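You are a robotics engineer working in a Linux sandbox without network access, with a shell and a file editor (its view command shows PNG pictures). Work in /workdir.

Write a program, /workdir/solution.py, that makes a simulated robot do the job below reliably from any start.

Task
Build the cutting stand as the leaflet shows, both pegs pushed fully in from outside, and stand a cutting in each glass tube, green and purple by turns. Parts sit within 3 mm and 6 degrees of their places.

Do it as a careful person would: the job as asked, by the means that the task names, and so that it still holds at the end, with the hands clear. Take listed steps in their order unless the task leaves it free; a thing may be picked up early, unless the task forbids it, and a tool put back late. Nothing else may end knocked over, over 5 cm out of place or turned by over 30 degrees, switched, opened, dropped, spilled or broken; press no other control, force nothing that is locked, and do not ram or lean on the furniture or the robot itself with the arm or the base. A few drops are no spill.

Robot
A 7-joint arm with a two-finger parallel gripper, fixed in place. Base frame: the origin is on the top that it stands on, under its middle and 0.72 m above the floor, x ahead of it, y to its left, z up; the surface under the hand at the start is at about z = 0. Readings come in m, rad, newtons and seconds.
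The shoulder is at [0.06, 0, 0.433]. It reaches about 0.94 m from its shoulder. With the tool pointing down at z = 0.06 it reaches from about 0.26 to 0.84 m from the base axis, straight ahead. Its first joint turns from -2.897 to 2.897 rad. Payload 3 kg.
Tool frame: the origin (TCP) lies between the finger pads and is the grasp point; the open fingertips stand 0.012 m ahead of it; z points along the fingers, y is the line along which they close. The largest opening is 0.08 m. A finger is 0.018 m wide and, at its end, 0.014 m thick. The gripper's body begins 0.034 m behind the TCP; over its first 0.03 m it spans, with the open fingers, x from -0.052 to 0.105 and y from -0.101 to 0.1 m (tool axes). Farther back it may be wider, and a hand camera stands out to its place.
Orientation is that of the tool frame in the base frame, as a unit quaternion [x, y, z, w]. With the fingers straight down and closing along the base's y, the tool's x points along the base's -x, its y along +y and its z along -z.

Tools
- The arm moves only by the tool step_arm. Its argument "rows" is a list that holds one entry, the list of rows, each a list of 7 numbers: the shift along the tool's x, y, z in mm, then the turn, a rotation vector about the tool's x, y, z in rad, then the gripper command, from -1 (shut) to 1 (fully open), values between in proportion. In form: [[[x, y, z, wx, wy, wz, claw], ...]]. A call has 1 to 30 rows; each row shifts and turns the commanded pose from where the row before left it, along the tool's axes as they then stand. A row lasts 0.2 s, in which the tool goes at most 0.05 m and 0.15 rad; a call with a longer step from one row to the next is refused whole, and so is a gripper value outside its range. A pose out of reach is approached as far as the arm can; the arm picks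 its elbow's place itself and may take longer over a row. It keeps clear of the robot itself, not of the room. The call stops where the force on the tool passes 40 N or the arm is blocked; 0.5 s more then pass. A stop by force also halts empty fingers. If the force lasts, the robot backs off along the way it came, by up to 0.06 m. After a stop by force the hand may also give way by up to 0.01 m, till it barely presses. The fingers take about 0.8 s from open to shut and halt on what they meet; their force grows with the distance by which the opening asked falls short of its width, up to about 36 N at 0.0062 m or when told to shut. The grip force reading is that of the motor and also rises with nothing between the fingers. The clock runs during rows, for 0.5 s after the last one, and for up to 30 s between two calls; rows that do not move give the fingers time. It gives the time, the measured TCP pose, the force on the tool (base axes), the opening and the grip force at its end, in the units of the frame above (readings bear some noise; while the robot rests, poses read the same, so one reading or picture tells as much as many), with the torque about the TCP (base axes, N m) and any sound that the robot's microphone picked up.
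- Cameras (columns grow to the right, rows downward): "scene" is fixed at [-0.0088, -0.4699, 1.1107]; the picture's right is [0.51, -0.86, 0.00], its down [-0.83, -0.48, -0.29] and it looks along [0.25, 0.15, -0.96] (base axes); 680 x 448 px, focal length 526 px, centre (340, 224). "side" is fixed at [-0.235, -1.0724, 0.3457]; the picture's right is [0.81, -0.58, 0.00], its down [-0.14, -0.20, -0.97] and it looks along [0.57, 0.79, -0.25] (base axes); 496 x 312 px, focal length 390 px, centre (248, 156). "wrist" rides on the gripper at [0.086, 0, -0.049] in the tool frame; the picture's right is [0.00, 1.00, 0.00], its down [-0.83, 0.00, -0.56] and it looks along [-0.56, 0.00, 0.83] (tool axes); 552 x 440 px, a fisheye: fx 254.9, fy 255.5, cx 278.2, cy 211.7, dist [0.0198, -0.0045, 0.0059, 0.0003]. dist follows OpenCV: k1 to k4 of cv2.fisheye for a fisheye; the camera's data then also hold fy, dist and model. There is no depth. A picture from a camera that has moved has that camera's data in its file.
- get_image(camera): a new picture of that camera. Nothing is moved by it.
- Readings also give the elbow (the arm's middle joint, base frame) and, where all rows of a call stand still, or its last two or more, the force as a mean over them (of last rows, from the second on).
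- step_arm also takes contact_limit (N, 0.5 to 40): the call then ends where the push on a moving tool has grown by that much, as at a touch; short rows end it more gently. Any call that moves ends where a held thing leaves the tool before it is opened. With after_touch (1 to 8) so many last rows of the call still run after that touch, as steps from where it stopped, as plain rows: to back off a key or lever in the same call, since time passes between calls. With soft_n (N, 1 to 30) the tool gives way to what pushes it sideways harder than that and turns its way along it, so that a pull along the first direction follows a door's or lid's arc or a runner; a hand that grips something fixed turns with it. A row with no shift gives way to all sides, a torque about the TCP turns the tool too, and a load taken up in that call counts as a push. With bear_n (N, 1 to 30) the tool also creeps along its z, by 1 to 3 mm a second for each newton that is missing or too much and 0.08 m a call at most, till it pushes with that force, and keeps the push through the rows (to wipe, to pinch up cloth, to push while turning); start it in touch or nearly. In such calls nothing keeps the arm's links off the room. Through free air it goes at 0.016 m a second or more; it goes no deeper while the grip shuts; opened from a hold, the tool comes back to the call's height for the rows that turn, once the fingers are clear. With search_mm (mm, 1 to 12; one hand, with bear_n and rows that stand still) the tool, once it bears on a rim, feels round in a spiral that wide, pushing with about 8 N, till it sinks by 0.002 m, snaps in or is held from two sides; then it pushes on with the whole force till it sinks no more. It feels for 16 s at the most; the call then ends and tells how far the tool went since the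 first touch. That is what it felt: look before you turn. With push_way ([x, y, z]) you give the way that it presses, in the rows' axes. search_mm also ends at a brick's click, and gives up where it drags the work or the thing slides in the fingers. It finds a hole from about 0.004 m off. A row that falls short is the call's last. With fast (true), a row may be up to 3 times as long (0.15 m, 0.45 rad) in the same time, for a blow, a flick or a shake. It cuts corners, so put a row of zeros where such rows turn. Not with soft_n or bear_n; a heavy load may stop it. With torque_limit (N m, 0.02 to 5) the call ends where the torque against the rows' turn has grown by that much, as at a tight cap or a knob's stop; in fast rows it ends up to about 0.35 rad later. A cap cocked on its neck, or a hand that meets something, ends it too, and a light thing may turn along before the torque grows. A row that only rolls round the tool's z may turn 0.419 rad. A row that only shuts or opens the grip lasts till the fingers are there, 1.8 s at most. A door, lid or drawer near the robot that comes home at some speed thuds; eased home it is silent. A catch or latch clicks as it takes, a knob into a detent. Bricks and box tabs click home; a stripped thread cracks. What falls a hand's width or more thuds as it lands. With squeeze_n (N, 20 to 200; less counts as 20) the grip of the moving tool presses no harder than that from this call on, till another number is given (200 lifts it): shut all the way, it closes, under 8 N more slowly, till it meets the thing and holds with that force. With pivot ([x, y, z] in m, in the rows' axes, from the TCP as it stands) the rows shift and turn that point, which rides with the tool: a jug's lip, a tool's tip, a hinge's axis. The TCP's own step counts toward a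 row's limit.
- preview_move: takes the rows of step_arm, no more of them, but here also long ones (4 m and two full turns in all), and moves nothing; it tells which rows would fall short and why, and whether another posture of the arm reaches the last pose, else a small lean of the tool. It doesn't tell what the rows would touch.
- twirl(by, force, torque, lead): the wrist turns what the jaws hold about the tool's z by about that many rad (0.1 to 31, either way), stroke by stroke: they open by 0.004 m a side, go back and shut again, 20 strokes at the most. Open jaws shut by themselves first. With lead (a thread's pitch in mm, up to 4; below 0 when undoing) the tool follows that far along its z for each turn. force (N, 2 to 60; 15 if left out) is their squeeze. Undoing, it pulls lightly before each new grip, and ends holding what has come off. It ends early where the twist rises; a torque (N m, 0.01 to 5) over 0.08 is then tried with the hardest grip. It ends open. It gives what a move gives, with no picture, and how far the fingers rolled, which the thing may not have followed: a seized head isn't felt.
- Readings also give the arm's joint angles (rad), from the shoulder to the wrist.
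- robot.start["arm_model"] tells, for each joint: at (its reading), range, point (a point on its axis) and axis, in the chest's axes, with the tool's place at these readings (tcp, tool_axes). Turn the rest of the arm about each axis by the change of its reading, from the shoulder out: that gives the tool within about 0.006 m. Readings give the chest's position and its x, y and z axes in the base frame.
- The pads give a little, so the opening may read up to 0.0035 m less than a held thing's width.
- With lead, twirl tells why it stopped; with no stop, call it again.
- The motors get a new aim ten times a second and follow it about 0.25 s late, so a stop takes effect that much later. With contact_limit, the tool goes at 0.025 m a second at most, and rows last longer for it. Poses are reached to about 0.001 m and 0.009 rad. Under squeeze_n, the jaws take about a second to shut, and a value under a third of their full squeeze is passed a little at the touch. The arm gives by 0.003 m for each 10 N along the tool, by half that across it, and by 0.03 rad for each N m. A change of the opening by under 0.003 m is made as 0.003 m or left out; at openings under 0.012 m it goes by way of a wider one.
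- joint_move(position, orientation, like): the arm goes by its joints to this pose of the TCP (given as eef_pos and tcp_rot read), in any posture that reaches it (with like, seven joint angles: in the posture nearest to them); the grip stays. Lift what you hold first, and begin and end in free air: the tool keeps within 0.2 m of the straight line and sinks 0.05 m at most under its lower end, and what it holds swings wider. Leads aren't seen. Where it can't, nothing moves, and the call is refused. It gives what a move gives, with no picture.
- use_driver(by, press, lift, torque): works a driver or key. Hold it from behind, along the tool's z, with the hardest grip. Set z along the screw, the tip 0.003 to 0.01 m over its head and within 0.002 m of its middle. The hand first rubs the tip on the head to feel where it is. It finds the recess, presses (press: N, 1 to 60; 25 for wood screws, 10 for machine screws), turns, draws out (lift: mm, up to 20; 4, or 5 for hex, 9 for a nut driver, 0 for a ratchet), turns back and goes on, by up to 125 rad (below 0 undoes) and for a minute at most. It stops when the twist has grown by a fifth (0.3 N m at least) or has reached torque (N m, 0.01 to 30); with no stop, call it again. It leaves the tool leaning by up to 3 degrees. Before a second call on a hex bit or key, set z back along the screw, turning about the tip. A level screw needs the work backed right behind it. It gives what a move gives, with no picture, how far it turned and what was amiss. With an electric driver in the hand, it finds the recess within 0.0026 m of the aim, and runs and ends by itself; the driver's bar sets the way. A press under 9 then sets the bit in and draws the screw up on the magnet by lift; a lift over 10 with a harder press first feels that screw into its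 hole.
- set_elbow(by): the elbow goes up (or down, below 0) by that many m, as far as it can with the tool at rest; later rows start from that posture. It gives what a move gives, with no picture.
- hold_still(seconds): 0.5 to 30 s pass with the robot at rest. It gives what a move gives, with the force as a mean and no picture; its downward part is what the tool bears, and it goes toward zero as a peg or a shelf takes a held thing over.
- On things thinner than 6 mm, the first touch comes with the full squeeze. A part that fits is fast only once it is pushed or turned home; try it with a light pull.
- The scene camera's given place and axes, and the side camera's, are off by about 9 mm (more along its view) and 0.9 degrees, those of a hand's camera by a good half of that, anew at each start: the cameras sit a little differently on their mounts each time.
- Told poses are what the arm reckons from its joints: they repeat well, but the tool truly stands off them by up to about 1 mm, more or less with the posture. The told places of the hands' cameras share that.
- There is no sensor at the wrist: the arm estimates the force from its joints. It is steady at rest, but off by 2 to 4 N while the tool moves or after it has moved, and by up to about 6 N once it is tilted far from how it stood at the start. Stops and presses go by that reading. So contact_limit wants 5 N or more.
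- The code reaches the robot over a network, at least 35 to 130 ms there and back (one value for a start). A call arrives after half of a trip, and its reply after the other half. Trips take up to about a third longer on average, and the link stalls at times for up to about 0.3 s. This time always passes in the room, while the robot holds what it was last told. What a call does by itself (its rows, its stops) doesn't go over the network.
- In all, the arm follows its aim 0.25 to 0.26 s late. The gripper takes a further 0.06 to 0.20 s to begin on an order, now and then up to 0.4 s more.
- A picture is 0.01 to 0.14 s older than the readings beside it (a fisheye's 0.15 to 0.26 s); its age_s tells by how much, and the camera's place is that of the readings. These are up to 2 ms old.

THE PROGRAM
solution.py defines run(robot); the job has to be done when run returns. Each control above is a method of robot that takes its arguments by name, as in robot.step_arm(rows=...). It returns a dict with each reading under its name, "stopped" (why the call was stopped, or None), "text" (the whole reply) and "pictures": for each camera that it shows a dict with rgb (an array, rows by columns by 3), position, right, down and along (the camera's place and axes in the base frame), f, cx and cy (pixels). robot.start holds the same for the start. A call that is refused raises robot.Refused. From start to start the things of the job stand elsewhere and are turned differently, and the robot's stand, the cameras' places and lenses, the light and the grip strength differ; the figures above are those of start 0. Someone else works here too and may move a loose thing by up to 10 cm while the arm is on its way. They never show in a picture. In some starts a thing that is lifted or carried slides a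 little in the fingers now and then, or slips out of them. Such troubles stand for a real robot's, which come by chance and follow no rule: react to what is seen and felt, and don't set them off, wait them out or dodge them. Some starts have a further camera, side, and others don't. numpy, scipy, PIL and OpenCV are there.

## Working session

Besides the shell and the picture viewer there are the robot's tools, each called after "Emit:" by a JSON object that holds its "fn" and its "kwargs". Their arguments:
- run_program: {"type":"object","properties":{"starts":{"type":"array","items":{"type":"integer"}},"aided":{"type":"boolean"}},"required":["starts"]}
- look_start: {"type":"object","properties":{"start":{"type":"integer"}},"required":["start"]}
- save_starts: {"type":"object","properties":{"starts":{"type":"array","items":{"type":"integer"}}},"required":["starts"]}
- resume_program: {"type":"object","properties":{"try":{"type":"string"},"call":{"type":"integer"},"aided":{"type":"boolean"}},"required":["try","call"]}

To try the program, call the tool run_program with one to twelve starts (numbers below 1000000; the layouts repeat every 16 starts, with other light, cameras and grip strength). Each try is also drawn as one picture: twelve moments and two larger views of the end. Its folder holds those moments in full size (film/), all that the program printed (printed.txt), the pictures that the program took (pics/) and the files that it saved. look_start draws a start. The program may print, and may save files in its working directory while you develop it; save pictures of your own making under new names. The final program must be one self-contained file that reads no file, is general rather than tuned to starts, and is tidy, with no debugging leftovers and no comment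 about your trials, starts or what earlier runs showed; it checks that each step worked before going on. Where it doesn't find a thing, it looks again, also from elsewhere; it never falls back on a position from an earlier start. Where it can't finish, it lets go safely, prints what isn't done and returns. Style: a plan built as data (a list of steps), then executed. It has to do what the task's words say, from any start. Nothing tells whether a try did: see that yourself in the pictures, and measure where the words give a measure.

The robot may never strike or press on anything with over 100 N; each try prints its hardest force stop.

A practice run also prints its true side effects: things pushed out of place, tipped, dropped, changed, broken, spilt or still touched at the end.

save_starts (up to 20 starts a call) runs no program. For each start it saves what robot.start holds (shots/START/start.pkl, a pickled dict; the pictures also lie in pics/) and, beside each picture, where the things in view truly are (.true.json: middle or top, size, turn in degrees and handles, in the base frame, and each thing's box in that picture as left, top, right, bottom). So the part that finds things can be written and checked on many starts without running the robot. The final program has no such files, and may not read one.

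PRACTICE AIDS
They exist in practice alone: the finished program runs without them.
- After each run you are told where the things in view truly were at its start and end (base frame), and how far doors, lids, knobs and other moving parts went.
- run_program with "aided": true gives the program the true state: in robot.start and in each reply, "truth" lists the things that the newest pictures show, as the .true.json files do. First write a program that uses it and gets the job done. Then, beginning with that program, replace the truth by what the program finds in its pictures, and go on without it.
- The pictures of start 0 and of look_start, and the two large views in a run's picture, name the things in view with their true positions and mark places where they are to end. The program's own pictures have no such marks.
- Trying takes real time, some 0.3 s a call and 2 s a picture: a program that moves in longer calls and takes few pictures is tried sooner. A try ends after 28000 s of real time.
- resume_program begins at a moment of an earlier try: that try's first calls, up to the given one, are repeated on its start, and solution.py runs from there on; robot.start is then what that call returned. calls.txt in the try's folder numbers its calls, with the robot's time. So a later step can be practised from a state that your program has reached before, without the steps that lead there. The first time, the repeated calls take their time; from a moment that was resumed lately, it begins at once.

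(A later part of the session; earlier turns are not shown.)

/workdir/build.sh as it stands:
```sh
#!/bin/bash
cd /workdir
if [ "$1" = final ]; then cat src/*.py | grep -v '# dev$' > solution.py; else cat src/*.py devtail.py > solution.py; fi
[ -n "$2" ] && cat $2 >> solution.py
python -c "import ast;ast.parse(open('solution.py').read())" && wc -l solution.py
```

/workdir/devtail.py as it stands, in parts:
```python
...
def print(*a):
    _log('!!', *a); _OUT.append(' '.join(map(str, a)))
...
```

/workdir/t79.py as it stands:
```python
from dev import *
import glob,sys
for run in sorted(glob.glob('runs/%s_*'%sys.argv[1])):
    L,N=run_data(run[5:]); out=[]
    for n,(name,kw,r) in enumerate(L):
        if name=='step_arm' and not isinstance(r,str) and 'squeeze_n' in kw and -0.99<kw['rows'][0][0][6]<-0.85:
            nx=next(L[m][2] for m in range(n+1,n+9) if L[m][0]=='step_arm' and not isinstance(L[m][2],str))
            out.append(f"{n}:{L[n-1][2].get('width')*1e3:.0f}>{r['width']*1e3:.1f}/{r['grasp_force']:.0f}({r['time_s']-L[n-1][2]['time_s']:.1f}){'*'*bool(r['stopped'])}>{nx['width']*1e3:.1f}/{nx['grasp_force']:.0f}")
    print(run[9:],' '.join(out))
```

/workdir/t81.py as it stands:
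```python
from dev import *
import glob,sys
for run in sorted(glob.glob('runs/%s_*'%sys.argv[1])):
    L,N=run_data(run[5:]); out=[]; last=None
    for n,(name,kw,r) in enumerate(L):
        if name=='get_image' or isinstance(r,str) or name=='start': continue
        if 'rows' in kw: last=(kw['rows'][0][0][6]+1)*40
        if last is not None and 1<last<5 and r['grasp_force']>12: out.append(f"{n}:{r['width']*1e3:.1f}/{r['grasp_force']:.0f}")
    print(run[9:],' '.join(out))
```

```bash
cd /workdir && cat src/50_grips*; ls x*.py; head -40 xt.py
```

```text
# ---------------------------------------------------------------- grips

# T is the tool's pose in the part's axes; the fingers come at the part with this opening and close to this width.
Grip = collections.namedtuple("Grip", "T width opening cost")
TIPS = {"end": [(0, 0, -TENON)], "rail": [(-END_AT, 0, -5), (END_AT, 0, -5)], "peg": [(24, 0, 0)],
        "tube": [(0, 0, 0)], "cutting": [(0, 0, 0)]}    # the points that go in first
SCANT_OPENING = 0.01
FINGERTIPS = np.array(list(itertools.product((-9.5, 9.5), (-14, 14), [12]))) * MM       # corners of the shut fingers


def grips_at(point, closing, tilt, width, cost, spare=14):
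    """The two grips, one each way round, that point down the part's z and then lean about the closing direction."""
    T = frame(np.array(point) * MM, -EZ, np.cross(closing, -EZ)) @ pose(turn=tilt * DEG * EY)
    return [Grip(T @ turned(turn), width * MM, (width + spare) * MM, cost) for turn in (0, np.pi)]


def fingertip(tilt):
    """How far the fingers' lowest corner lies under the TCP, in mm, when the tool leans by so many degrees."""
    return 12 * np.cos(tilt * DEG) + 9.5 * np.abs(np.sin(tilt * DEG))


def poor_sight(kind, grip):
    """A cost for a grip with which the hand's camera sees the part's tips badly."""
    camera, tips = grip.T @ CAMERA, np.array(TIPS[kind]) * MM
    if kind == "rail":
        slots = carry(inv(camera), tips)
        return 1.2 * (np.abs(np.arctan2(slots[:, 1], slots[:, 2]) / DEG + 12).min() > 27)
    return (max(26 - np.arccos(unit(camera[:3, 3] - tips[0])[2]) / DEG, 0) / 12) ** 2


@functools.lru_cache(None)
def grips(kind):
    """All the grips that are worth trying on a kind of part."""
    found = []
    if kind == "end":
        for tilt in steps(90, 15):
            found += grips_at((0, 0, 86), EX, tilt, 11.8, 0, 16)
            for x in steps(10, 2.5) if tilt else [0]:
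                found += grips_at((x, 0, 88), EY, tilt, 28, 1 + abs(x) / 10)
    elif kind == "rail":
        for x, tilt, above in itertools.product(steps(96, 8), steps(50, 10), (-8.5, -3.5)):
            found += grips_at((x, 0, above + fingertip(tilt)), EY, tilt, 56, (x / 45) ** 2 + 1.5 * (above > -5), 12)
    elif kind == "base":        # a finger in each of two cups
        return [grip for x in (-20, 20, -60, 60) for grip in grips_at((x, 0, 8), EX, 0, 14, abs(x) / 20, 12)]
    elif kind == "tray":        # across the ends' holder
        return [grip for x, tilt in itertools.product(range(-15, 106, 15), steps(30, 15))
                for grip in grips_at((x, -90.2, 13 + fingertip(tilt)), EY, tilt, 39.5, abs(x) / 60 + abs(tilt) / 30)]
    elif kind == "board":       # across either rack
        return [grip for (y, top, width), x, tilt in itertools.product(((0, 48, 40), (115, 58, 30)), (-75, -25), steps(15, 15))
                for grip in grips_at((x, y, top - 8), EY, tilt, width, abs(x) / 100 + abs(tilt) / 30)]
    elif kind == "peg":
        for tilt, back in itertools.product(steps(60, 15), (0, 3)):
            x = -2 - back - fingertip(90 - abs(tilt)) * (tilt <= 0) - 12 * (tilt > 0)
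            found += grips_at((x, 0, fingertip(tilt) - 5.2), EY, tilt, 14, 0.1 * back, 12)
        for tilt in steps(75, 15):
            found += grips_at((4, 0, fingertip(tilt) - 5.2), EX, tilt, 39.5, 1, 12)
        return [grip._replace(T=pose(turn=quarter * np.pi / 2 * EX) @ grip.T) for quarter in range(4) for grip in found]
    else:
        for yaw, tilt in itertools.product(range(0, 180, 15), steps(90, 15)):
            found += grips_at((0, 0, TUBE_LENGTH - 13), heading(yaw * DEG), tilt, 2 * TUBE_RADIUS, 0)
    found = [grip._replace(cost=grip.cost + poor_sight(kind, grip)) for grip in found]
    if kind == "rail":
        found += [grip._replace(T=pose(turn=np.pi * EX) @ grip.T) for grip in found]
    return found


def skewed_grips(part):
    """Grips that are set a little askew and open less widely, for a part in a tight spot."""
    usual, draw = [grip for grip in grips(part.kind) if (part.at() @ grip.T)[2, 2] < -0.2], np.random.default_rng(0)
    offsets = draw.uniform(-1, 1, (16000, 6)) * spread([2, 3, 1.5], [15, 7, 15]) - spread([0, 0, 1.5], 0)
    changes, skews = pose(offsets[:, :3], offsets[:, 3:]), np.hypot(offsets[:, 3], offsets[:, 5])
    return [Grip(grip.T @ change, grip.width, grip.width + spare, grip.cost + 3 * skew + (skew * grip.width / 0.006) ** 4)
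            for grip, change, skew, spare in zip(itertools.cycle(usual), changes, skews, draw.choice([0.006, 0.01], len(skews)))]


def stem_tools(cutting, ways):
    """Poses of the tool in a cutting's axes. Each way gives, in mm and degrees: the height on the stem, the roll round
    it from straight above, the tilt towards the leaves, the skew, how far the fingers reach under the stem, and a turn.
    """
    height, roll, tilt, skew, under, turn = np.asarray(ways, float).T
    down = frame((0, 0, 0), EZ, 0.01 * EX - cutting.at()[2, :3])
    x = -6 * np.clip(tilt / 15, -1, 1)
    z = (fingertip(tilt) - under + x * np.sin(tilt * DEG)) / np.cos(tilt * DEG)
    return (down @ pose(np.outer(height * MM, EZ), np.outer(roll * DEG, EZ)) @ frame((0, 0, 0), EX, EZ)
            @ turned(skew * DEG) @ pose(turn=np.outer(tilt * DEG, EY)) @ pose(-MM * np.column_stack([x, 0 * x, z]))
            @ turned(np.pi * (turn > 0)))


def stem_grips(cutting):
    """Firm grips on a cutting's stem, with which it can be stood in a tube."""
    lying = abs(cutting.at()[2, 2]) < 0.7
    ways = np.array(list(itertools.product((116, 106, 94, 80), steps(16, 4) if lying else range(0, 360, 15),
                                           range(-60, 16, 15), [0], (4.5, 7, 10) if lying else [10], (0, 1))))
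    costs = (116 - ways[:, 0]) / 30 + lying * np.abs(ways[:, 1]) / 20 + 0.12 * (10 - ways[:, 4])
    tools = stem_tools(cutting, ways)
    costs += 2 * ((tools @ CAMERA)[:, 2, 3] > LEAF_AT * MM) + (ways[:, 2] + 30).clip(0) / 20    # where the cut end won't show
    return [Grip(T, 2 * STEM_RADIUS * MM, 0.016, cost) for T, cost in zip(tools, costs)]


def stem_room(cutting, room, ways):
    """For ways to grip a cutting, the least of the room round the hand, the spare reach and the depth of the grip."""
    tools = cutting.at() @ stem_tools(cutting, ways)
    spare = np.minimum(0.3 * spare_reach(tools) - MM, (ways[:, 4] - 0.7) * MM)
    near = spare > -0.008
    if near.any():
        gaps = room.gaps(tools[near], hand_shape(SCANT_OPENING), 0.012) + 0.004 * (room.kinds == "cutting")
        spare[near] = np.minimum(spare[near], gaps.min(1) + 0.3 * MM)
    return np.where(near, spare.clip(-0.008), -0.008) + 0.1 * spare


def scant_grips(cutting, room, least):
    """The grips on a cutting in a tight spot that find the most room, and this much at least; they serve to move it."""
    draw, found = np.random.default_rng(0), []
    high, low = np.array([118, 35, 45, 5, 6, 1]), np.array([8, -35, -60, -5, 0.7, -1])
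    ways = draw.uniform(low, high, (5000, 6))
    for scale in 0.1 * 0.68 ** np.arange(9):
        spare = stem_room(cutting, room, ways)
        order = np.argsort(-spare - 1e-5 * ways[:, 0])[:50]
        found += [Grip(T @ pose(0.7 * min(margin, 0.003) * EZ), 2 * STEM_RADIUS * MM, SCANT_OPENING, 12 - 2 * margin / MM)
                  for T, margin in zip(stem_tools(cutting, ways[order]), spare[order]) if margin > max(least, 0)]
        ways = np.clip(np.repeat(ways[order], 12, 0) + scale * (high - low) * draw.normal(size=(600, 6)), low, high)
    return found


def pinched(kind, T, grip):
    """The pose in the tool's axes that a part at T takes as the pads close on it."""
    across = T[1, :3]
    if kind in ("tube", "cutting"):
        normal = T[:3, :3] @ unit(across * [1, 1, 0])
    else:
        normal = T[:3, :3] @ np.round(across)
    T = pose(turn=np.cross(normal, EY)) @ T
    return moved(T, -EY * carry(T, np.zeros(3) if kind == "cutting" else grip.T[:3, 3]))
x1.py
x2.py
x3.py
x4.py
x43.py
x5.py
x6.py
x7.py
xp.py
xq.py
xr.py
xs.py
xt.py
import numpy as np
from scipy.spatial.transform import Rotation
def run(robot):
    R=Rotation.from_quat(robot.start['tcp_rot']).as_matrix()
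    T=[robot.start['time_s']]
    def j(op,n=3,d=(0,0,0),**k):
        d=(np.array(d)@R/n).tolist()
        r=robot.step_arm(rows=[[[*d,0,0,0,2*op/80-1]]*n],**k); T.append(r['time_s'])
        return r
    def s(r,t0): return (f"[{r['time_s']-t0:.1f}]" if 'time_s' in r else '')+f"{r['width']*1e3:.1f}/{r['grasp_force']:.0f}"+'*'*bool(r.get('stopped'))
    def watch(op,m=10):
        t0=T[-1]; out=[s(j(op,1,(0,0,0.01)),t0)]
        for _ in range(m):
            r=robot.get_image(camera='scene'); out.append(s(r,t0))
        print(op,' '.join(out))
    trial(j,s,watch,robot)
```

```bash
cd /workdir && ls runs | awk -F_ '{print $1}' | uniq -c | tail -22 | tr '\n' ' '; for r in runs/05[5-9]_* runs/06[0-2]_* runs/06[4-7]_*; do echo "== $r"; tail -n +1 $r/printed.txt | grep -v -E '^\[|^  ' | head -14 | cut -c1-230; done 2>/dev/null | head -170
```

```text
      1 049       1 050       1 051       1 052       1 053      12 054       1 055       1 056       1 057       1 058       1 059       1 060       1 061       1 062      12 063       1 064       1 065       1 066       1 067      12 068      12 069      12 070 == runs/055_start20011
2.7 3 (0, 0, 0) 1075.7 0.0025 30.9 [-1.8, 0.7, -0.1] stopped in row 3: the held thing left th
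2.7 3 (0, 0, 0) 1076.8 0.0022 29.7 [-0.3, 0.3, 0.7] 
== runs/056_start20011
4.3 3 (0, 0, 0) 1075.5 0.005 4.0 [-0.9, 0.4, 1.4] 
4.3 3 (0, 0, 0) 1076.7 0.0049 3.4 [-0.7, 0.3, 1.3] 
10 3 (0, 0, 0) 1078.0 0.0097 0.0 [-0.3, 0.3, 1.1] 
4.3 3 (0, 0, 0) 1080.1 0.0045 3.2 [-0.7, 1.0, 1.4] 
3.0 3 (0, 0, 0) 1081.0 0.0041 1.9 [-1.0, 0.7, 0.8] stopped in row 2: the held thing left th
3.0 3 (0, 0, 0) 1082.8 0.0029 33.6 [-1.3, 0.4, 1.6] 
10 3 (0, 0, 0) 1084.0 0.0092 0.1 [-0.3, 1.0, 1.3] 
2.7 3 (0, 0, 0) 1085.3 0.004 6.1 [-0.8, 1.2, 1.4] 
2.7 3 (0, 0, 0) 1086.5 0.0038 5.6 [-0.7, 1.1, 1.3] 
4.3 3 (0, 0, 0) 1087.7 0.0041 2.5 [-0.3, 0.9, 1.4] 
2.7 3 (0, 0, 0) 1089.6 0.0029 33.0 [-0.1, 1.0, 1.3] 
2.7 3 (0, 0, 0) 1090.8 0.0038 4.6 [-0.2, 0.9, 1.3] 
== runs/057_start20011
2.7 3 (0, 0, 0) 1075.7 0.0025 30.9 [-1.8, 0.7, -0.1] stopped in row 3: the held thing left th
10 1 (0, 0, 0) 1076.6 0.0104 0.0 [0.0, 0.2, 0.4] 
10 10 (0, 0, -3) 1079.2 0.0104 0.1 [-0.8, -0.3, 0.0] 
== runs/058_start20011
== runs/059_start20011
0 [0.  2.4] -0.06 Fz 4.0 A 2.3/30*
1 [1.  0.4] -0.01 Fz 0.1 E 4.0/7
2 [0.7 0.7] 0.01 Fz -0.5 D 4.9/3 4.1/7
3 [-1.   1.8] 0.01 Fz 0.6 A 4.1/7
4 [-0.4  1.9] -0.03 Fz 4.5 E 4.0/6
5 [-0.1 -0.1] -0.02 Fz 0.8 D 4.3/2 3.8/5
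6 [-0.7  0.3] 0.04 Fz 0.1 A 4.1/8
7 [-0.5  1. ] 0.08 Fz 4.0 E 4.1/8
8 [1.  1.7] 0.01 Fz 0.2 D 4.3/1 3.6/6
9 [-0.5 -0. ] 0.08 Fz 0.4 A 2.0/0*
10 [ 0.  -0.2] 0.02 Fz 0.8 E 2.0/0
11 [0.6 1.3] 0.07 Fz 0.7 D 4.1/1 3.6/5
12 [-1.   1.1] -0.01 Fz 0.7 A 3.4/5
13 [-1.   1.4] 0.06 Fz 1.1 E 3.8/6
== runs/060_start20011
0 [0 0] 0.0 Fz 0.7 D 5.2/4 2.3/30*
1 [0 0] 0.0 Fz 0.1 D 4.3/2 3.6/5
2 [0 0] 0.0 Fz 0.3 D 4.3/1 3.6/6
== runs/061_start20011
0 [0 0] 0.0 Fz 0.7 E 4.5/8
1 [0 0] 0.0 Fz 2.5 E 4.1/7
2 [0 0] 0.0 Fz 1.1 E 4.3/7
3 [0 0] 0.0 Fz 3.9 E 2.5/30*
== runs/062_start20011
10 2.7:9.5>3.2 3.2:9.4>2.9 3.5:10.3>2.5 3.7:10.1>4.1 3.9:10.1>4.1 3.9:10.4>4.9 4.1:10.3>4.3 4.3:9.5>4.7
9.5 2.7:9.4>2.7 3.2:10.1>2.2 3.5:9.4>2.9 3.7:10.3>4.5 3.9:9.5>4.3 3.9:9.5>3.2 4.1:10.1>4.1 4.3:10.1>4.1
10.5 2.7:10.4>2.9 3.2:10.3>2.3 3.5:11.0>3.8 3.7:10.6>3.2 3.9:10.6>3.2 3.9:10.6>3.2 4.1:10.4>4.9 4.3:10.1>4.1
11.5 2.7:12.1>2.0 3.2:11.2>2.2 3.5:11.9>3.8 3.7:11.3>4.7 3.9:12.1>4.0 3.9:11.3>4.7 4.1:12.1>4.0 4.3:11.7>3.2
16 2.7:16.4>2.5 3.2:16.4>2.9 3.5:16.4>2.9 3.7:16.0>4.0 3.9:15.7>3.2 3.9:16.2>4.3 4.1:15.7>3.2 4.3:16.4>4.7
15 2.7:14.6>3.2 3.2:15.1>2.5 3.5:14.8>3.2 3.7:14.8>3.6 3.9:15.5>4.9 3.9:14.9>3.8 4.1:15.3>4.7 4.3:14.8>3.6
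17 2.7:17.5>2.9 3.2:17.1>2.2 3.5:16.6>3.2 3.7:17.1>4.1 3.9:16.9>4.0 3.9:16.7>3.2 4.1:16.6>3.1 4.3:17.3>4.7
== runs/064_start20011
2.0 3 (0, 0, 0) 1076.0 0.0034 8.6 [-0.7, 0.7, 0.4] 
2.0 3 (0, 0, 0) 1077.2 0.0034 8.6 [-0.5, 0.4, 0.7] 
2.0 8 (0, 0, -5) 1079.4 0.0036 9.4 [-1.7, 0.4, 0.5] 
2.0 20 (0, 0, 0) 1083.9 0.0038 10.0 [-1.8, 0.6, -0.1] 
== runs/065_start20011
F6 3.2/8 3.2/8 | F3 3.4/8 3.4/8 | F3 3.4/7 3.4/8 | F8 3.4/8* 3.4/8* | F3 3.2/8 3.4/8 | F0 3.4/8 3.4/8 | F1 3.4/8 3.4/8 | F3 3.4/8* 3.4/7 | F4 3.4/7 3.4/8 | F1 3.4/7 3.4/8 | F2 3.4/8 3.4/8 | F1 3.4/8 3.4/8 | F0 3.4/8 3.4/8 | F2 3.4
== runs/066_start20011
Traceback (most recent call last):
KeyError: 'time_s'
== runs/067_start20011
Traceback (most recent call last):
KeyError: 'width'
```

```bash
cd /workdir && for r in 031 035 054 063 068 069; do ./py t81.py $r | grep ':' | cut -c1-200; done
```

```text
start36 427:4.1/12
start11004 399:3.5/13 400:3.5/14 401:3.5/13 402:3.5/14 403:3.5/14 404:3.5/13 406:3.5/14 407:3.5/13 409:3.5/13 410:3.5/14 412:3.5/13 414:3.5/13 415:3.5/13 417:3.5/14 419:3.5/13 420:3.5/14 422:3.5/14 42
start3014 390:3.8/12 391:3.8/13 392:3.8/13 393:3.8/13 394:3.8/13 396:3.8/12 397:3.8/13 399:3.8/12 401:3.8/13 426:2.2/41 625:3.6/13 626:4.0/14 627:3.6/12 628:3.6/13 629:3.6/13 630:3.6/13 631:3.6/13 633
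start8005 367:3.7/13 368:3.7/12 369:3.7/12 370:3.7/12 371:3.7/13 372:3.7/13 374:3.7/13 375:3.7/13 377:3.7/13 379:3.7/13 401:3.6/13 402:3.6/14 403:3.6/13 404:3.6/14 405:3.6/14 406:3.6/13 408:3.6/13 409
start20011 607:2.5/29 608:2.2/28 609:2.2/28 610:2.2/28 611:2.2/28 612:2.2/28 614:2.2/28 615:2.2/29
start20042 493:2.3/36 494:2.0/36 495:1.7/36 496:1.7/36 497:1.7/36 498:1.7/36 500:1.7/36 501:1.7/36 503:1.7/36 505:1.7/36 507:1.7/36 508:1.7/36 509:1.7/36 510:1.7/36 511:1.7/36 512:1.7/36 513:1.7/36 51
start20045 380:2.3/37 381:1.9/37 382:1.5/38 383:1.5/37 384:1.5/37 386:1.5/37 387:1.5/37 456:2.3/37 457:1.7/37 458:1.5/37 459:1.5/37 460:1.5/37 462:1.5/37 463:1.5/37 465:1.5/37 467:1.5/37 600:2.3/37 60
```

```bash
cd /workdir && for r in 031 035 054 063 068; do f=$(ls -d runs/${r}_* | head -1); echo $r $(grep -h '^CLASPS' $f/solution.py | cut -c50-); done; ./py t79.py 054 | cut -c1-250; cat > solution.py <<'E'
import numpy as np
def run(robot):
    T=[robot.start['time_s']]
    def j(op,n=3,**k):
        r=robot.step_arm(rows=[[[0,0,0,0,0,0,2*op/80-1]]*n],**k); dt=r['time_s']-T[-1]; T.append(r['time_s'])
        return f"{r['width']*1e3:.1f}/{r['grasp_force']:.0f}({dt:.1f})"+'*'*bool(r.get('stopped'))
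    j(20); j(0,squeeze_n=200)
    for a,b in ((16,2.7),(10,2.7),(16,2.0),(16,3.2),(7,2.7)):
        out=[]
        for _ in range(10):
            j(0,squeeze_n=200); j(a); out.append(j(b,squeeze_n=200))
        print(a,b,*out)
    for b in (0.4,0.8,1.2,1.6,2.0,2.4):
        j(0,squeeze_n=200); j(16); print(b,*[j(b,squeeze_n=200) for _ in range(5)])
E
```

```text
031 0), tube=(0.0, 25), cutting=(0.002, 200))
035 0), tube=(0.0, 25), cutting=(0.002, 200))
054 0), tube=(0.0, 25), cutting=(0.0027, 200))
063 0), tube=(0.0, 25), cutting=(0.00298, 200))
068 0), tube=(0.0, 25), cutting=(0.0027, 200))
start20000 452:16>4.2/8(1.4)>4.0/7 494:16>4.2/9(1.4)>4.0/7 541:16>4.0/8(1.5)>3.8/6 607:16>3.9/7(1.4)>3.9/7 642:16>4.3/8(1.4)>4.0/8 988:10>3.8/6(1.4)>3.6/7 1023:16>3.8/7(1.4)>3.8/7
start20001 425:16>4.1/9(1.4)>3.9/8 460:16>3.9/7(1.4)>3.7/7 497:16>3.9/8(1.3)>3.7/8 533:16>3.7/7(1.5)>3.9/7 567:16>3.9/9(1.4)>3.7/7
start20004 352:16>4.3/8(1.3)>4.1/8 391:16>4.1/8(1.3)>3.8/8 429:16>4.3/8(1.4)>4.1/8 464:16>4.3/8(1.4)>4.1/8 501:16>4.1/7(1.3)>3.8/7
start20006 349:16>4.1/8(1.3)>3.7/7 391:10>3.7/7(1.5)>3.7/7 426:16>3.7/8(1.4)>3.7/6 469:10>3.7/7(1.3)>3.7/7 505:16>4.1/8(1.4)>3.7/7 571:10>3.7/7(1.3)>3.7/6 607:16>3.7/7(1.6)>3.7/6 653:10>3.7/6(2.2)>4.1/7 690:16>3.7/7(1.4)>3.7/8
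start20011 379:16>4.1/7(2.0)>4.1/6 413:10>4.0/7(1.9)>4.1/8 449:16>4.3/8(1.3)>4.1/8 489:16>4.1/7(1.4)>3.8/6 536:16>4.0/6(1.3)>4.0/6 607:10>2.5/29(1.5)*>2.2/28 643:16>3.6/5(1.4)>3.4/5
start20013 353:16>4.0/5(1.4)>3.9/5 386:10>4.3/6(1.4)>4.2/5 421:16>4.0/5(1.3)>3.9/5 458:16>4.0/6(1.3)>3.9/5 500:10>4.2/5(1.4)>4.0/4 536:16>4.6/6(1.3)>4.3/6 602:16>4.3/6(1.3)>4.2/5 631:16>4.3/6(1.4)>4.2/5
start20018 425:16>4.1/7(1.4)>3.8/6 464:10>4.0/7(1.4)>3.8/6 500:16>4.0/6(1.4)>3.8/6 541:16>4.0/7(1.4)>3.8/7 576:10>4.0/7(1.4)>3.8/6 612:16>4.0/7(1.4)>4.0/7 652:10>4.1/7(1.4)>4.0/8 686:16>4.0/8(1.9)>4.0/8
start20021 406:16>4.4/10(1.4)>3.9/8 442:16>4.4/9(1.3)>3.9/8 479:16>3.7/8(1.4)>3.5/6 514:16>4.1/8(1.3)>3.9/8 550:16>3.9/8(1.4)>3.7/8
start20023 
start20028 384:16>4.4/5(1.4)>4.2/4 426:16>4.4/5(1.4)>4.2/4 461:16>4.4/5(1.5)>4.2/5 498:16>4.4/5(1.4)>4.2/5 533:10>4.4/5(1.3)>4.2/5 570:16>4.4/5(1.4)>4.2/5
start20030 418:16>4.6/6(1.4)>4.1/5 457:10>4.1/6(2.1)>4.1/5 495:16>4.6/6(1.4)>4.1/5 534:16>4.6/6(1.4)>4.1/5 573:10>4.4/5(1.5)>4.1/5 608:16>4.1/4(1.4)>3.9/5 648:10>4.4/6(1.4)>4.1/5 684:16>4.4/5(1.4)>4.1/5
start20031 457:16>4.4/5(1.4)>4.1/6 497:16>4.4/6(1.6)>4.4/6 536:16>4.4/6(1.6)>4.1/5 607:10>4.1/5(1.4)>4.1/5 642:16>4.1/6(1.5)>4.1/5 683:16>4.1/5(1.4)>4.1/4
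```

Emit:
{"fn": "run_program", "kwargs": {"starts": [30027,30025]}}

```text
start 30027: the program ran to its end; ended at 260 s after 194 calls; force stops 0; side effects: none; picture: runs/071_start30027/film.png
truly, at the start (base frame, m): cutting stand base middle [0.319, 0.381, 0.011], turned 86.0 degrees; stand end middle [0.198, 0.142, 0.067], turned 85.0 degrees; cross peg middle [0.394, 0.122, 0.015], turned -66.0 degrees; stand end middle [0.278, 0.134, 0.067], turned 85.0 degrees; cross peg middle [0.35, 0.126, 0.015], turned -66.0 degrees; lower rail middle [0.274, 0.044, 0.02], turned 175.0 degrees; top rail middle [0.266, -0.043, 0.02], turned 175.0 degrees; glass tube middle [0.336, 0.591, 0.066], turned 92.0 degrees; mint cutting middle [0.219, 0.587, 0.086], turned 92.0 degrees; glass tube middle [0.334, 0.641, 0.066], turned 92.0 degrees; inch plant cutting middle [0.214, 0.736, 0.086], turned 92.0 degrees; glass tube middle [0.332, 0.691, 0.066], turned 92.0 degrees; mint cutting middle [0.217, 0.637, 0.086], turned 92.0 degrees; glass tube middle [0.331, 0.741, 0.066], turned 92.0 degrees; inch plant cutting middle [0.291, 0.772, 0.012], turned 177.0 degrees; glass tube middle [0.329, 0.791, 0.066], turned 92.0 degrees
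truly, at the end (base frame, m): cutting stand base middle [0.319, 0.381, 0.011], turned 86.0 degrees; stand end middle [0.198, 0.142, 0.067], turned 85.0 degrees; cross peg middle [0.394, 0.122, 0.015], turned -66.0 degrees; stand end middle [0.278, 0.134, 0.067], turned 85.0 degrees; cross peg middle [0.35, 0.126, 0.015], turned -66.0 degrees; lower rail middle [0.274, 0.044, 0.02], turned 175.0 degrees; top rail middle [0.266, -0.043, 0.02], turned 175.0 degrees; glass tube middle [0.336, 0.591, 0.066], turned 92.0 degrees; mint cutting middle [0.219, 0.587, 0.086], turned 92.0 degrees; glass tube middle [0.334, 0.641, 0.066], turned 92.0 degrees; inch plant cutting middle [0.214, 0.736, 0.086], turned 92.0 degrees; glass tube middle [0.332, 0.691, 0.066], turned 92.0 degrees; mint cutting middle [0.217, 0.637, 0.086], turned 92.0 degrees; glass tube middle [0.331, 0.741, 0.066], turned 92.0 degrees; inch plant cutting middle [0.291, 0.772, 0.012], turned 177.0 degrees; glass tube middle [0.329, 0.791, 0.066], turned 92.0 degrees
16 2.7 2.0/0(1.4) 2.0/0(1.4) 2.0/0(1.4) 2.0/0(1.4) 2.0/0(1.6) 2.0/0(1.4) 2.0/0(1.4) 2.0/0(1.4) 2.0/0(1.4) 2.0/0(1.6)
10 2.7 2.0/0(1.4) 2.0/0(1.6) 2.0/0(1.3) 2.0/0(1.4) 2.0/0(1.4) 2.0/0(1.3) 2.0/0(1.4) 2.0/0(1.4) 2.0/0(1.3) 2.0/0(1.4)
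16 2.0 2.0/0(1.4) 2.0/0(1.3) 2.0/0(1.5) 2.0/0(1.4) 2.0/0(1.4) 2.0/0(1.5) 2.0/0(1.4) 2.0/0(1.4) 2.0/0(1.4) 2.0/0(1.4)
16 3.2 4.0/0(1.4) 4.0/0(1.4) 4.0/0(1.4) 4.0/0(1.4) 4.0/0(1.3) 4.0/0(1.4) 4.0/0(1.4) 4.0/0(1.3) 4.0/0(1.4) 4.0/0(1.4)
7 2.7 1.8/0(1.5) 2.4/0(1.6) 2.0/0(1.8) 2.4/0(1.5) 3.2/0(1.6) 3.2/0(1.8) 2.4/0(1.5) 1.8/0(1.8) 2.0/0(1.8) 3.2/0(1.6)
0.4 0.0/34(1.4) 0.0/34(1.2) 0.0/34(1.1) 0.0/34(1.2) 0.0/34(1.2)
0.8 0.0/34(1.4) 0.0/34(1.2) 0.0/33(1.2) 0.0/34(1.1) 0.0/34(1.2)
1.2 0.0/34(1.4) 0.0/34(1.1) 0.0/34(1.2) 0.0/34(1.2) 0.0/34(1.2)
1.6 2.0/0(1.4) 2.0/0(1.2) 2.0/0(1.2) 2.0/0(1.1) 2.0/0(1.2)
2.0 2.0/0(1.3) 2.0/0(1.2) 2.0/0(1.2) 2.0/0(1.2) 2.0/0(1.2)
2.4 2.0/0(1.4) 2.0/0(1.2) 2.0/0(1.2) 2.0/0(1.1) 2.0/0(1.2)

start 30025: the program ran to its end; ended at 271 s after 194 calls; force stops 0; side effects: none; picture: runs/071_start30025/film.png
truly, at the start (base frame, m): cutting stand base middle [0.339, 0.368, 0.011], turned 106.0 degrees; stand end middle [0.2, 0.138, 0.067], turned 94.0 degrees; cross peg middle [0.396, 0.149, 0.015], turned -57.0 degrees; stand end middle [0.279, 0.143, 0.067], turned 94.0 degrees; cross peg middle [0.351, 0.147, 0.015], turned -57.0 degrees; lower rail middle [0.29, 0.054, 0.02], turned -176.0 degrees; top rail middle [0.296, -0.033, 0.02], turned -176.0 degrees; glass tube middle [0.335, 0.59, 0.066], turned 90.0 degrees; mint cutting middle [0.22, 0.553, 0.011], turned 76.0 degrees; glass tube middle [0.335, 0.64, 0.066], turned 90.0 degrees; inch plant cutting middle [0.221, 0.738, 0.086], turned 91.0 degrees; glass tube middle [0.335, 0.69, 0.066], turned 90.0 degrees; mint cutting middle [0.132, 0.661, 0.013], turned 131.0 degrees; glass tube middle [0.335, 0.74, 0.066], turned 90.0 degrees; inch plant cutting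 middle [0.267, 0.789, 0.039], turned -163.0 degrees; glass tube middle [0.335, 0.79, 0.066], turned 90.0 degrees
truly, at the end (base frame, m): cutting stand base middle [0.339, 0.368, 0.011], turned 106.0 degrees; stand end middle [0.2, 0.138, 0.067], turned 94.0 degrees; cross peg middle [0.396, 0.149, 0.015], turned -57.0 degrees; stand end middle [0.279, 0.143, 0.067], turned 94.0 degrees; cross peg middle [0.351, 0.147, 0.015], turned -57.0 degrees; lower rail middle [0.29, 0.054, 0.02], turned -176.0 degrees; top rail middle [0.296, -0.033, 0.02], turned -176.0 degrees; glass tube middle [0.335, 0.59, 0.066], turned 90.0 degrees; mint cutting middle [0.22, 0.553, 0.011], turned 76.0 degrees; glass tube middle [0.335, 0.64, 0.066], turned 90.0 degrees; inch plant cutting middle [0.221, 0.738, 0.086], turned 91.0 degrees; glass tube middle [0.335, 0.69, 0.066], turned 90.0 degrees; mint cutting middle [0.132, 0.661, 0.013], turned 131.0 degrees; glass tube middle [0.335, 0.74, 0.066], turned 90.0 degrees; inch plant cutting middle [0.267, 0.789, 0.039], turned -163.0 degrees; glass tube middle [0.335, 0.79, 0.066], turned 90.0 degrees
16 2.7 2.2/0(1.4) 2.2/0(1.4) 2.2/0(1.6) 2.2/0(1.5) 2.2/0(1.4) 2.2/0(1.4) 2.2/0(1.4) 2.2/0(1.4) 2.2/0(1.6) 2.2/0(1.4)
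10 2.7 2.2/0(1.4) 2.2/0(1.4) 2.2/0(1.5) 2.2/0(1.4) 2.2/0(1.4) 2.2/0(1.4) 2.2/0(1.4) 2.2/0(1.5) 2.2/0(1.4) 2.2/0(1.4)
16 2.0 2.2/0(1.6) 2.2/0(1.4) 2.2/0(1.4) 2.2/0(1.4) 2.2/0(1.4) 2.2/0(1.5) 2.2/0(1.4) 2.2/0(1.4) 2.2/0(1.5) 2.2/0(1.4)
16 3.2 4.0/0(1.8) 4.0/0(1.5) 4.0/0(1.4) 4.0/0(1.4) 4.0/0(1.5) 4.0/0(1.5) 4.0/0(1.4) 4.0/0(1.4) 4.0/0(1.4) 4.0/0(1.4)
7 2.7 2.2/0(1.6) 2.2/0(1.6) 2.2/0(1.6) 2.2/0(1.6) 2.2/0(1.8) 3.6/0(1.6) 2.2/0(2.1) 2.2/0(1.8) 2.2/0(2.2) 2.2/0(1.8)
0.4 0.0/28(1.4) 0.0/29(1.2) 0.0/28(1.2) 0.0/29(1.2) 0.0/29(1.3)
0.8 0.0/29(1.4) 0.0/29(1.3) 0.0/29(1.2) 0.0/29(1.2) 0.0/29(1.2)
1.2 0.0/28(1.4) 0.0/29(1.2) 0.0/29(1.2) 0.0/29(1.2) 0.0/28(1.2)
1.6 2.2/0(1.4) 2.2/0(1.2) 2.2/0(1.2) 2.2/0(1.3) 2.2/0(1.2)
2.0 2.2/0(1.4) 2.2/0(1.3) 2.2/0(1.2) 2.2/0(1.2) 2.2/0(1.2)
2.4 2.2/0(1.4) 2.2/0(1.2) 2.2/0(1.3) 2.2/0(1.2) 2.2/0(1.2)
```

```bash
cd /workdir && ./build.sh && wc -l src/* && grep -n "CLASP" src/*.py
```

```text
2942 solution.py
   100 src/00_head.py
   301 src/10_shapes.py
   313 src/20_vision.py
   169 src/25_plants.py
   296 src/30_reach.py
   117 src/40_arm.py
   135 src/50_grips.py
   219 src/55_plan.py
   155 src/60_loosen.py
   348 src/70_bench.py
   402 src/75_work.py
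   262 src/80_job.py
    72 src/90_run.py
  2889 total
src/75_work.py:18:CLASPS = collections.defaultdict(lambda: (0.0, 200), tube=(0.0, 25), cutting=(0.0027, 200))
src/75_work.py:192:        arm.jaws(*CLASPS[part.kind])
src/75_work.py:216:        arm.jaws(*CLASPS[body.kind])
```

```bash
cd /workdir && cat src/80_job.py
```

```text
# ---------------------------------------------------------------- building the stand

# A mouth that a part's tips have to get into, in mm: how far before the part's place it lies, how far before it the
# part is lined up, how far past it the part is then sent, how far past it a tip must get to count as in, and the play
# in the two directions across the way. Where the play is least, the tries are set off along a spiral with this stride.
# With feel, a tip that bears on the rim feels round for the mouth.
Gate = collections.namedtuple("Gate", "mouth hover plunge passed play stride tries feel", defaults=[False])
PECKS = [0.6 * np.sqrt(k) * heading(2.4 * k)[:2] for k in [0, *range(20)]]
PEG_TILT = spot(24, 0, 0) @ pose(turn=3 * DEG * EY) @ spot(-24, 0, 0)       # head up, as the end leans under the push
PRESSES = [(1.4, 6), (1.8, 8), (2.2, 10)]   # mm: a peg that stands out farther than this is pushed this far past its place
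GLASS = Shape().solid([-93, -13, 0], [93, 13, TUBE_LENGTH - 3])     # the row of tubes, behind which a stem fades


def posed(goal, tips, shifts, lead):
    """The goal, turned and shifted so that its tips are off by these shifts; the leading tip exactly so."""
    points = carry(goal, tips)
    span = points[-1] - points[0]
    turn = np.cross(span, shifts[-1] - shifts[0]) / max(span @ span, 1e-9)
    return pose(points[lead] + shifts[lead], turn) @ pose(-points[lead]) @ goal


def seat_of(step, kind, base):
    """The poses in which a part fills a step's place, and the way there, in the base frame."""
    if kind == "peg":
        turns = pose(turn=np.outer(np.arange(4) * np.pi / 2, EX))
    else:
        turns = turned(np.arange(0, 360, 15 if kind == "tube" else 180) * DEG)

    def rigid(grip):
        return base @ step.place @ turns, np.zeros(len(turns))

    def dropped(grip):
        """A cutting is let go with the fingers over the tube's rim, and best with its wide leaves across the stand."""
        low = grip.T[2, 3] / MM - fingertip(np.arccos(-grip.T[2, 2]) / DEG)
        ups, yaws = (a.ravel() for a in np.meshgrid(max(TUBE_LENGTH + 2 - low, 0) + np.array([0, 25]),
                                                    np.arange(24) * 15 * DEG - np.arctan2(-grip.T[0, 1], grip.T[1, 1])))
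        return base @ step.place @ pose(np.outer(ups * MM, EZ), np.outer(yaws, EZ)), ups / 40 + 1.5 * np.sin(yaws) ** 2

    return Seat(dropped if kind == "cutting" else rigid, list(np.array(step.way) * MM @ base[:3, :3].T))


@functools.lru_cache(None)
def pushes():
    """Poses of the shut hand, in a peg's axes, in which a fingertip lies against its head."""
    found = []
    for yaw, tilt, roll in itertools.product(range(0, 360, 90), range(-15, 61, 15), steps(45, 15)):
        T = pose(turn=-tilt * DEG * EY) @ frame((0, 0, 0), -EZ, heading(yaw * DEG))
        corners = carry(T, FINGERTIPS)
        T = moved(T, np.array([-16 + 10 * min(tilt * DEG, 0), 0, -3.5 * (tilt <= 0)]) * MM - corners[np.argmax(corners[:, 0])] * [1, 0, 1])
        found.append(Grip(pose(turn=roll * DEG * EX) @ T, 0.0, 0.0, 0.0))
    return found


class Builder(Handler):
    """The actions that the plan is made of."""

    def __init__(self, bench):
        super().__init__(bench)
        self.fumbles = 0        # how often the part in the hand has failed to go in
        self.pressed = set()    # the pegs that have been pressed home

    def survey(self, step):
        self.bench.survey()
        self.missed += [part for part in self.bench.parts if part not in self.bench.bodies]

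    def make_room(self, step):
        """Slides the base or the tray a little if it stands too near to something for the hand to work there."""
        self.tidy_up()
        body = getattr(self.bench, step.part)
        for _ in range(2):
            slide = Planner(self.bench, body).elbow_room(self.origin(body), step.place)
            if slide:
                self.drag(body, slide)
                self.tidy_up()

    def put_back(self, step):
        """Slides the board back if it has been moved far."""
        board = self.bench.board
        for _ in range(4):
            self.tidy_up()
            if board not in self.bench.bodies and not self.bench.search(board):
                raise Trouble("the board is nowhere to be seen")
            slide = Planner(self.bench, board).way_back(self.origin(board))
            if slide is None:
                return
            self.drag(board, slide)
        raise Trouble("the board doesn't go back")

    def occupant(self, step):
        """The part that has been put at a step's place, if any."""
        return next((part for part, home in self.homes.items()
                     if part.name == step.part and np.linalg.norm((home - step.place)[:3, 3]) < 0.015), None)

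    def misses(self, goal):
        """How far the held part's tips are from where they'd be at a goal, in the base's axes."""
        tips = np.array(TIPS[self.part.kind]) * MM
        return carry(inv(self.stand) @ self.part.at(), tips) - carry(goal, tips)

    def tool_for(self, goal):
        """The tool's pose that has the held part at a goal in the base's axes."""
        return self.base.T @ goal @ inv(self.part.T)

    def line_up_at(self, goal, lead, axis, tolerances):
        """Brings the held part to a goal in free air, till the picture shows its leading tip there."""
        tip, axes = np.array(TIPS[self.part.kind][lead]) * MM, self.base.T[:3, :3]
        for _ in range(3):
            self.arm.land(self.tool_for(goal), carry(self.part.T, tip), axes @ axis, tolerances @ axes.T)
            self.measure()
            note("  before", self.misses(goal).ravel() / MM)  # dev
            if np.linalg.norm(tolerances @ self.misses(goal)[lead]) < 1.6:
                break

    def advance(self, T):
        """Glides to a pose, or till a touch. A cutting, among leaves that give, goes on for as long as it gets farther."""
        while True:
            left = gap(self.arm.T, T)[0]
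            if self.glide([T], 7):
                return True
            if self.part.kind != "cutting" or gap(self.arm.T, T)[0] > left - 0.002:
                return False

    def feed(self, goal, axis, gate, aside):
        """Gets the held part's tips through a gate, one after the other. aside keeps where each of them went in."""
        tips = np.array(TIPS[self.part.kind]) * MM
        across = np.array([v for v in np.eye(3) if abs(v @ axis) < 0.5])
        tolerances = across / (0.55 * MM * np.array(gate.play))[:, None]
        strides = np.equal(gate.play, min(gate.play)) * gate.stride * MM
        stroke, centres = (gate.hover + gate.plunge) * MM, aside.copy()
        pecks = [iter(PECKS[:gate.tries]) for _ in tips]
        while (waiting := self.misses(goal) @ axis > (gate.mouth - gate.passed) * MM).any():
            lead = np.argmin(np.linalg.norm(carry(self.part.T, tips), axis=1) + ~waiting)
            peck = next(pecks[lead], None)
            if peck is None:
                raise Trouble(f"the {self.part.name} doesn't go in")
            aside[lead] = centres[lead] + strides * peck @ across
            heights = (gate.mouth + gate.hover) * MM + stroke * np.where(waiting, np.arange(len(tips)) != lead, -1)
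            before = posed(goal, tips, aside + np.outer(heights, axis), lead)
            note("  gate", gate.mouth, "tip", lead, aside[lead] / MM)  # dev
            self.line_up_at(before, lead, axis, tolerances)
            inward = -self.base.T[:3, :3] @ axis
            if not self.advance(moved(self.arm.aim, stroke * inward)) and gate.feel:
                self.arm.feel(inward)
            self.measure()
            note("  inside", self.misses(moved(goal, gate.mouth * MM * axis)).ravel() / MM)  # dev

    def send_home(self, goal, axis, gates):
        """Feeds the held part through the gates, and on to its goal as far as it goes without force."""
        tips = np.array(TIPS[self.part.kind]) * MM
        aside = np.zeros_like(tips)
        if self.part.kind == "tube":
            self.line_up_at(moved(goal, (CUP_DEPTH + TOP_SEAT + RAIL_THICK + 5) * MM * EZ), 0, axis, np.array([EX, EY]) / (0.6 * MM))
            self.sink((self.base.T @ goal)[2, 3])
            return
        for _ in range(4):
            for gate in gates:
                self.feed(goal, axis, gate, aside)
            if self.part.kind == "peg" or (self.misses(goal) @ axis).max() < 1.5 * MM:
                return
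            if self.part.kind == "cutting":
                self.advance(moved(self.arm.aim, -(self.misses(goal)[0] @ axis) * EZ))
                if self.arm.T[2, 3] < (BASE_TOP + TUBE_LENGTH + 50) * MM:       # from here it slides the rest of the way
                    return
                break
            self.arm.aim = blend(self.arm.aim, self.arm.T, 0.4)
            self.glide([self.tool_for(posed(goal, tips, aside, 0))], 7)
            self.measure()
            note("  home", self.misses(goal).ravel() / MM)  # dev
        if (self.misses(goal) @ axis).max() > 0.006:
            raise Trouble(f"the {self.part.name} doesn't go all the way down")

    def install(self, step):
        """Puts a part in its place, unless one sits there already."""
        self.tidy_up()
        if self.base not in self.bench.bodies and not self.bench.search(self.base):
            raise Trouble("the stand is nowhere to be seen")
        if self.occupant(step):
            self.inspect(self.occupant(step), step)
            return
        kind = next(part.kind for part in self.bench.parts if part.name == step.part)
        seat = seat_of(step, kind, self.base.T)
        if self.part and self.fumbles > (self.part.kind in ("end", "rail")):
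            self.park(seat if self.part.name == step.part else None)
        self.fumbles *= self.part is not None
        put = self.bring(step.part, seat)
        part, goal, way = self.part, inv(self.base.T) @ put.goal, np.array(step.way) * MM
        self.bench.go(put.q)
        self.find_stand()
        self.fumbles += 1
        if kind == "peg" and gap(inv(part.T), self.grip.T)[1] > 6 * DEG:
            raise Trouble("the peg has turned in the fingers")
        self.way_out = [self.tool_for(moved(goal, shift)) for shift in way[::-1]]
        self.glide(self.way_out[::-1], 10)
        axis = unit(way[-1])
        raised = (goal - step.place)[:3, 3] @ axis / MM
        tilt = step.place @ PEG_TILT @ inv(step.place) if kind == "peg" else np.eye(4)
        self.send_home(tilt @ goal, axis, [gate._replace(mouth=gate.mouth - raised) for gate in step.gates])
        self.release(put.retreat, self.base)
        self.homes[part] = moved(goal, -raised * MM * axis)
        self.pressed.discard(part)
        self.leave()
        self.inspect(part, step)

    def sight(self, part, axis):
        """Measures a part on the stand, which may stand out along an axis."""
        home, bench, views = self.homes[part], self.bench, []
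        for _ in range(4):
            if views or part.kind in ("peg", "cutting"):
                bench.go(bench.vantage(bench.outline(part), 0.2, views, steep=0.3, stem=self.base.T[:3, 0]))
            self.find_stand()
            views.append(self.view)
            if part.kind == "cutting":
                part.T = home
                part.T = home @ leanings()[likeness(part, leanings(), views[-2:]).argmax()]
                match = fit_cutting(part, views[-2:], bench.bodies + [Body("glass", GLASS, self.base.T)], spread(1, [0.7, 0.7, 8]))
            else:
                part.T, outs = home, inv(home) @ pose(np.outer(np.arange(45 if part.kind == "tube" else 25) * MM, axis)) @ home
                match, _ = track(part, home, PLAY[part.kind], outs, views[-1:], bench.bodies, doubt=0.1 * (part.kind != "peg"))
            note("  sight", part.name, match, show(inv(home) @ part.T))  # dev
            if match.count >= 10 and (match.share > 0.7 and len(views) > 1 if part.kind == "cutting" else match.share > 0.55):
                return
        raise self.lose(part, "doesn't show on the stand")

    def inspect(self, part, step):
        """Makes sure that a part sits in its place; a peg is pressed home."""
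        axis, tips = unit(step.way[-1]), np.array(TIPS[part.kind]) * MM

        def measured():
            self.sight(part, axis)
            return carry(part.T, tips) - carry(self.homes[part], tips)

        off = measured()
        if part.kind == "peg":
            for allowed, beyond in PRESSES:
                if (off[0] @ axis > allowed * MM or part not in self.pressed) and self.press(part, step, beyond * MM):
                    off = measured()
            if off[0] @ axis > 2.4 * MM:
                raise Trouble("the peg doesn't go fully in")
        elif part.kind != "cutting" and np.linalg.norm(off, axis=1).max() > 2.2 * MM:
            del self.homes[part]
            raise Trouble(f"the {part.name} doesn't sit right")

    def press(self, peg, step, beyond):
        """Pushes a peg in with a fingertip, if there is room. A head that hangs before the rail's end is lifted on the way."""
        axis = unit(step.way[-1])
        out = (peg.T - step.place)[:3, 3] @ axis
        start = [(out + 0.01) * axis + height * EZ for height in (0.035, 0)]
        seat = Seat(lambda grip: ([self.base.T @ step.place], [0.0]), list(start @ self.base.T[:3, :3].T))
        push, put = Planner(self.bench, peg).best_put(pushes(), seat)
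        if put is None:
            return False
        self.come(put.q, 0.0)
        self.find_stand()
        up = (out > 0.011) * 0.003 * EZ
        shifts = start + [(out - 0.003) * axis, (out - 0.004) * axis + up, up - beyond * axis]
        tools = [self.base.T @ moved(step.place, shift) @ push.T for shift in shifts]
        self.way_out = tools[1::-1]
        self.glide(tools, 10)
        self.pressed.add(peg)
        self.leave()
        return True
```

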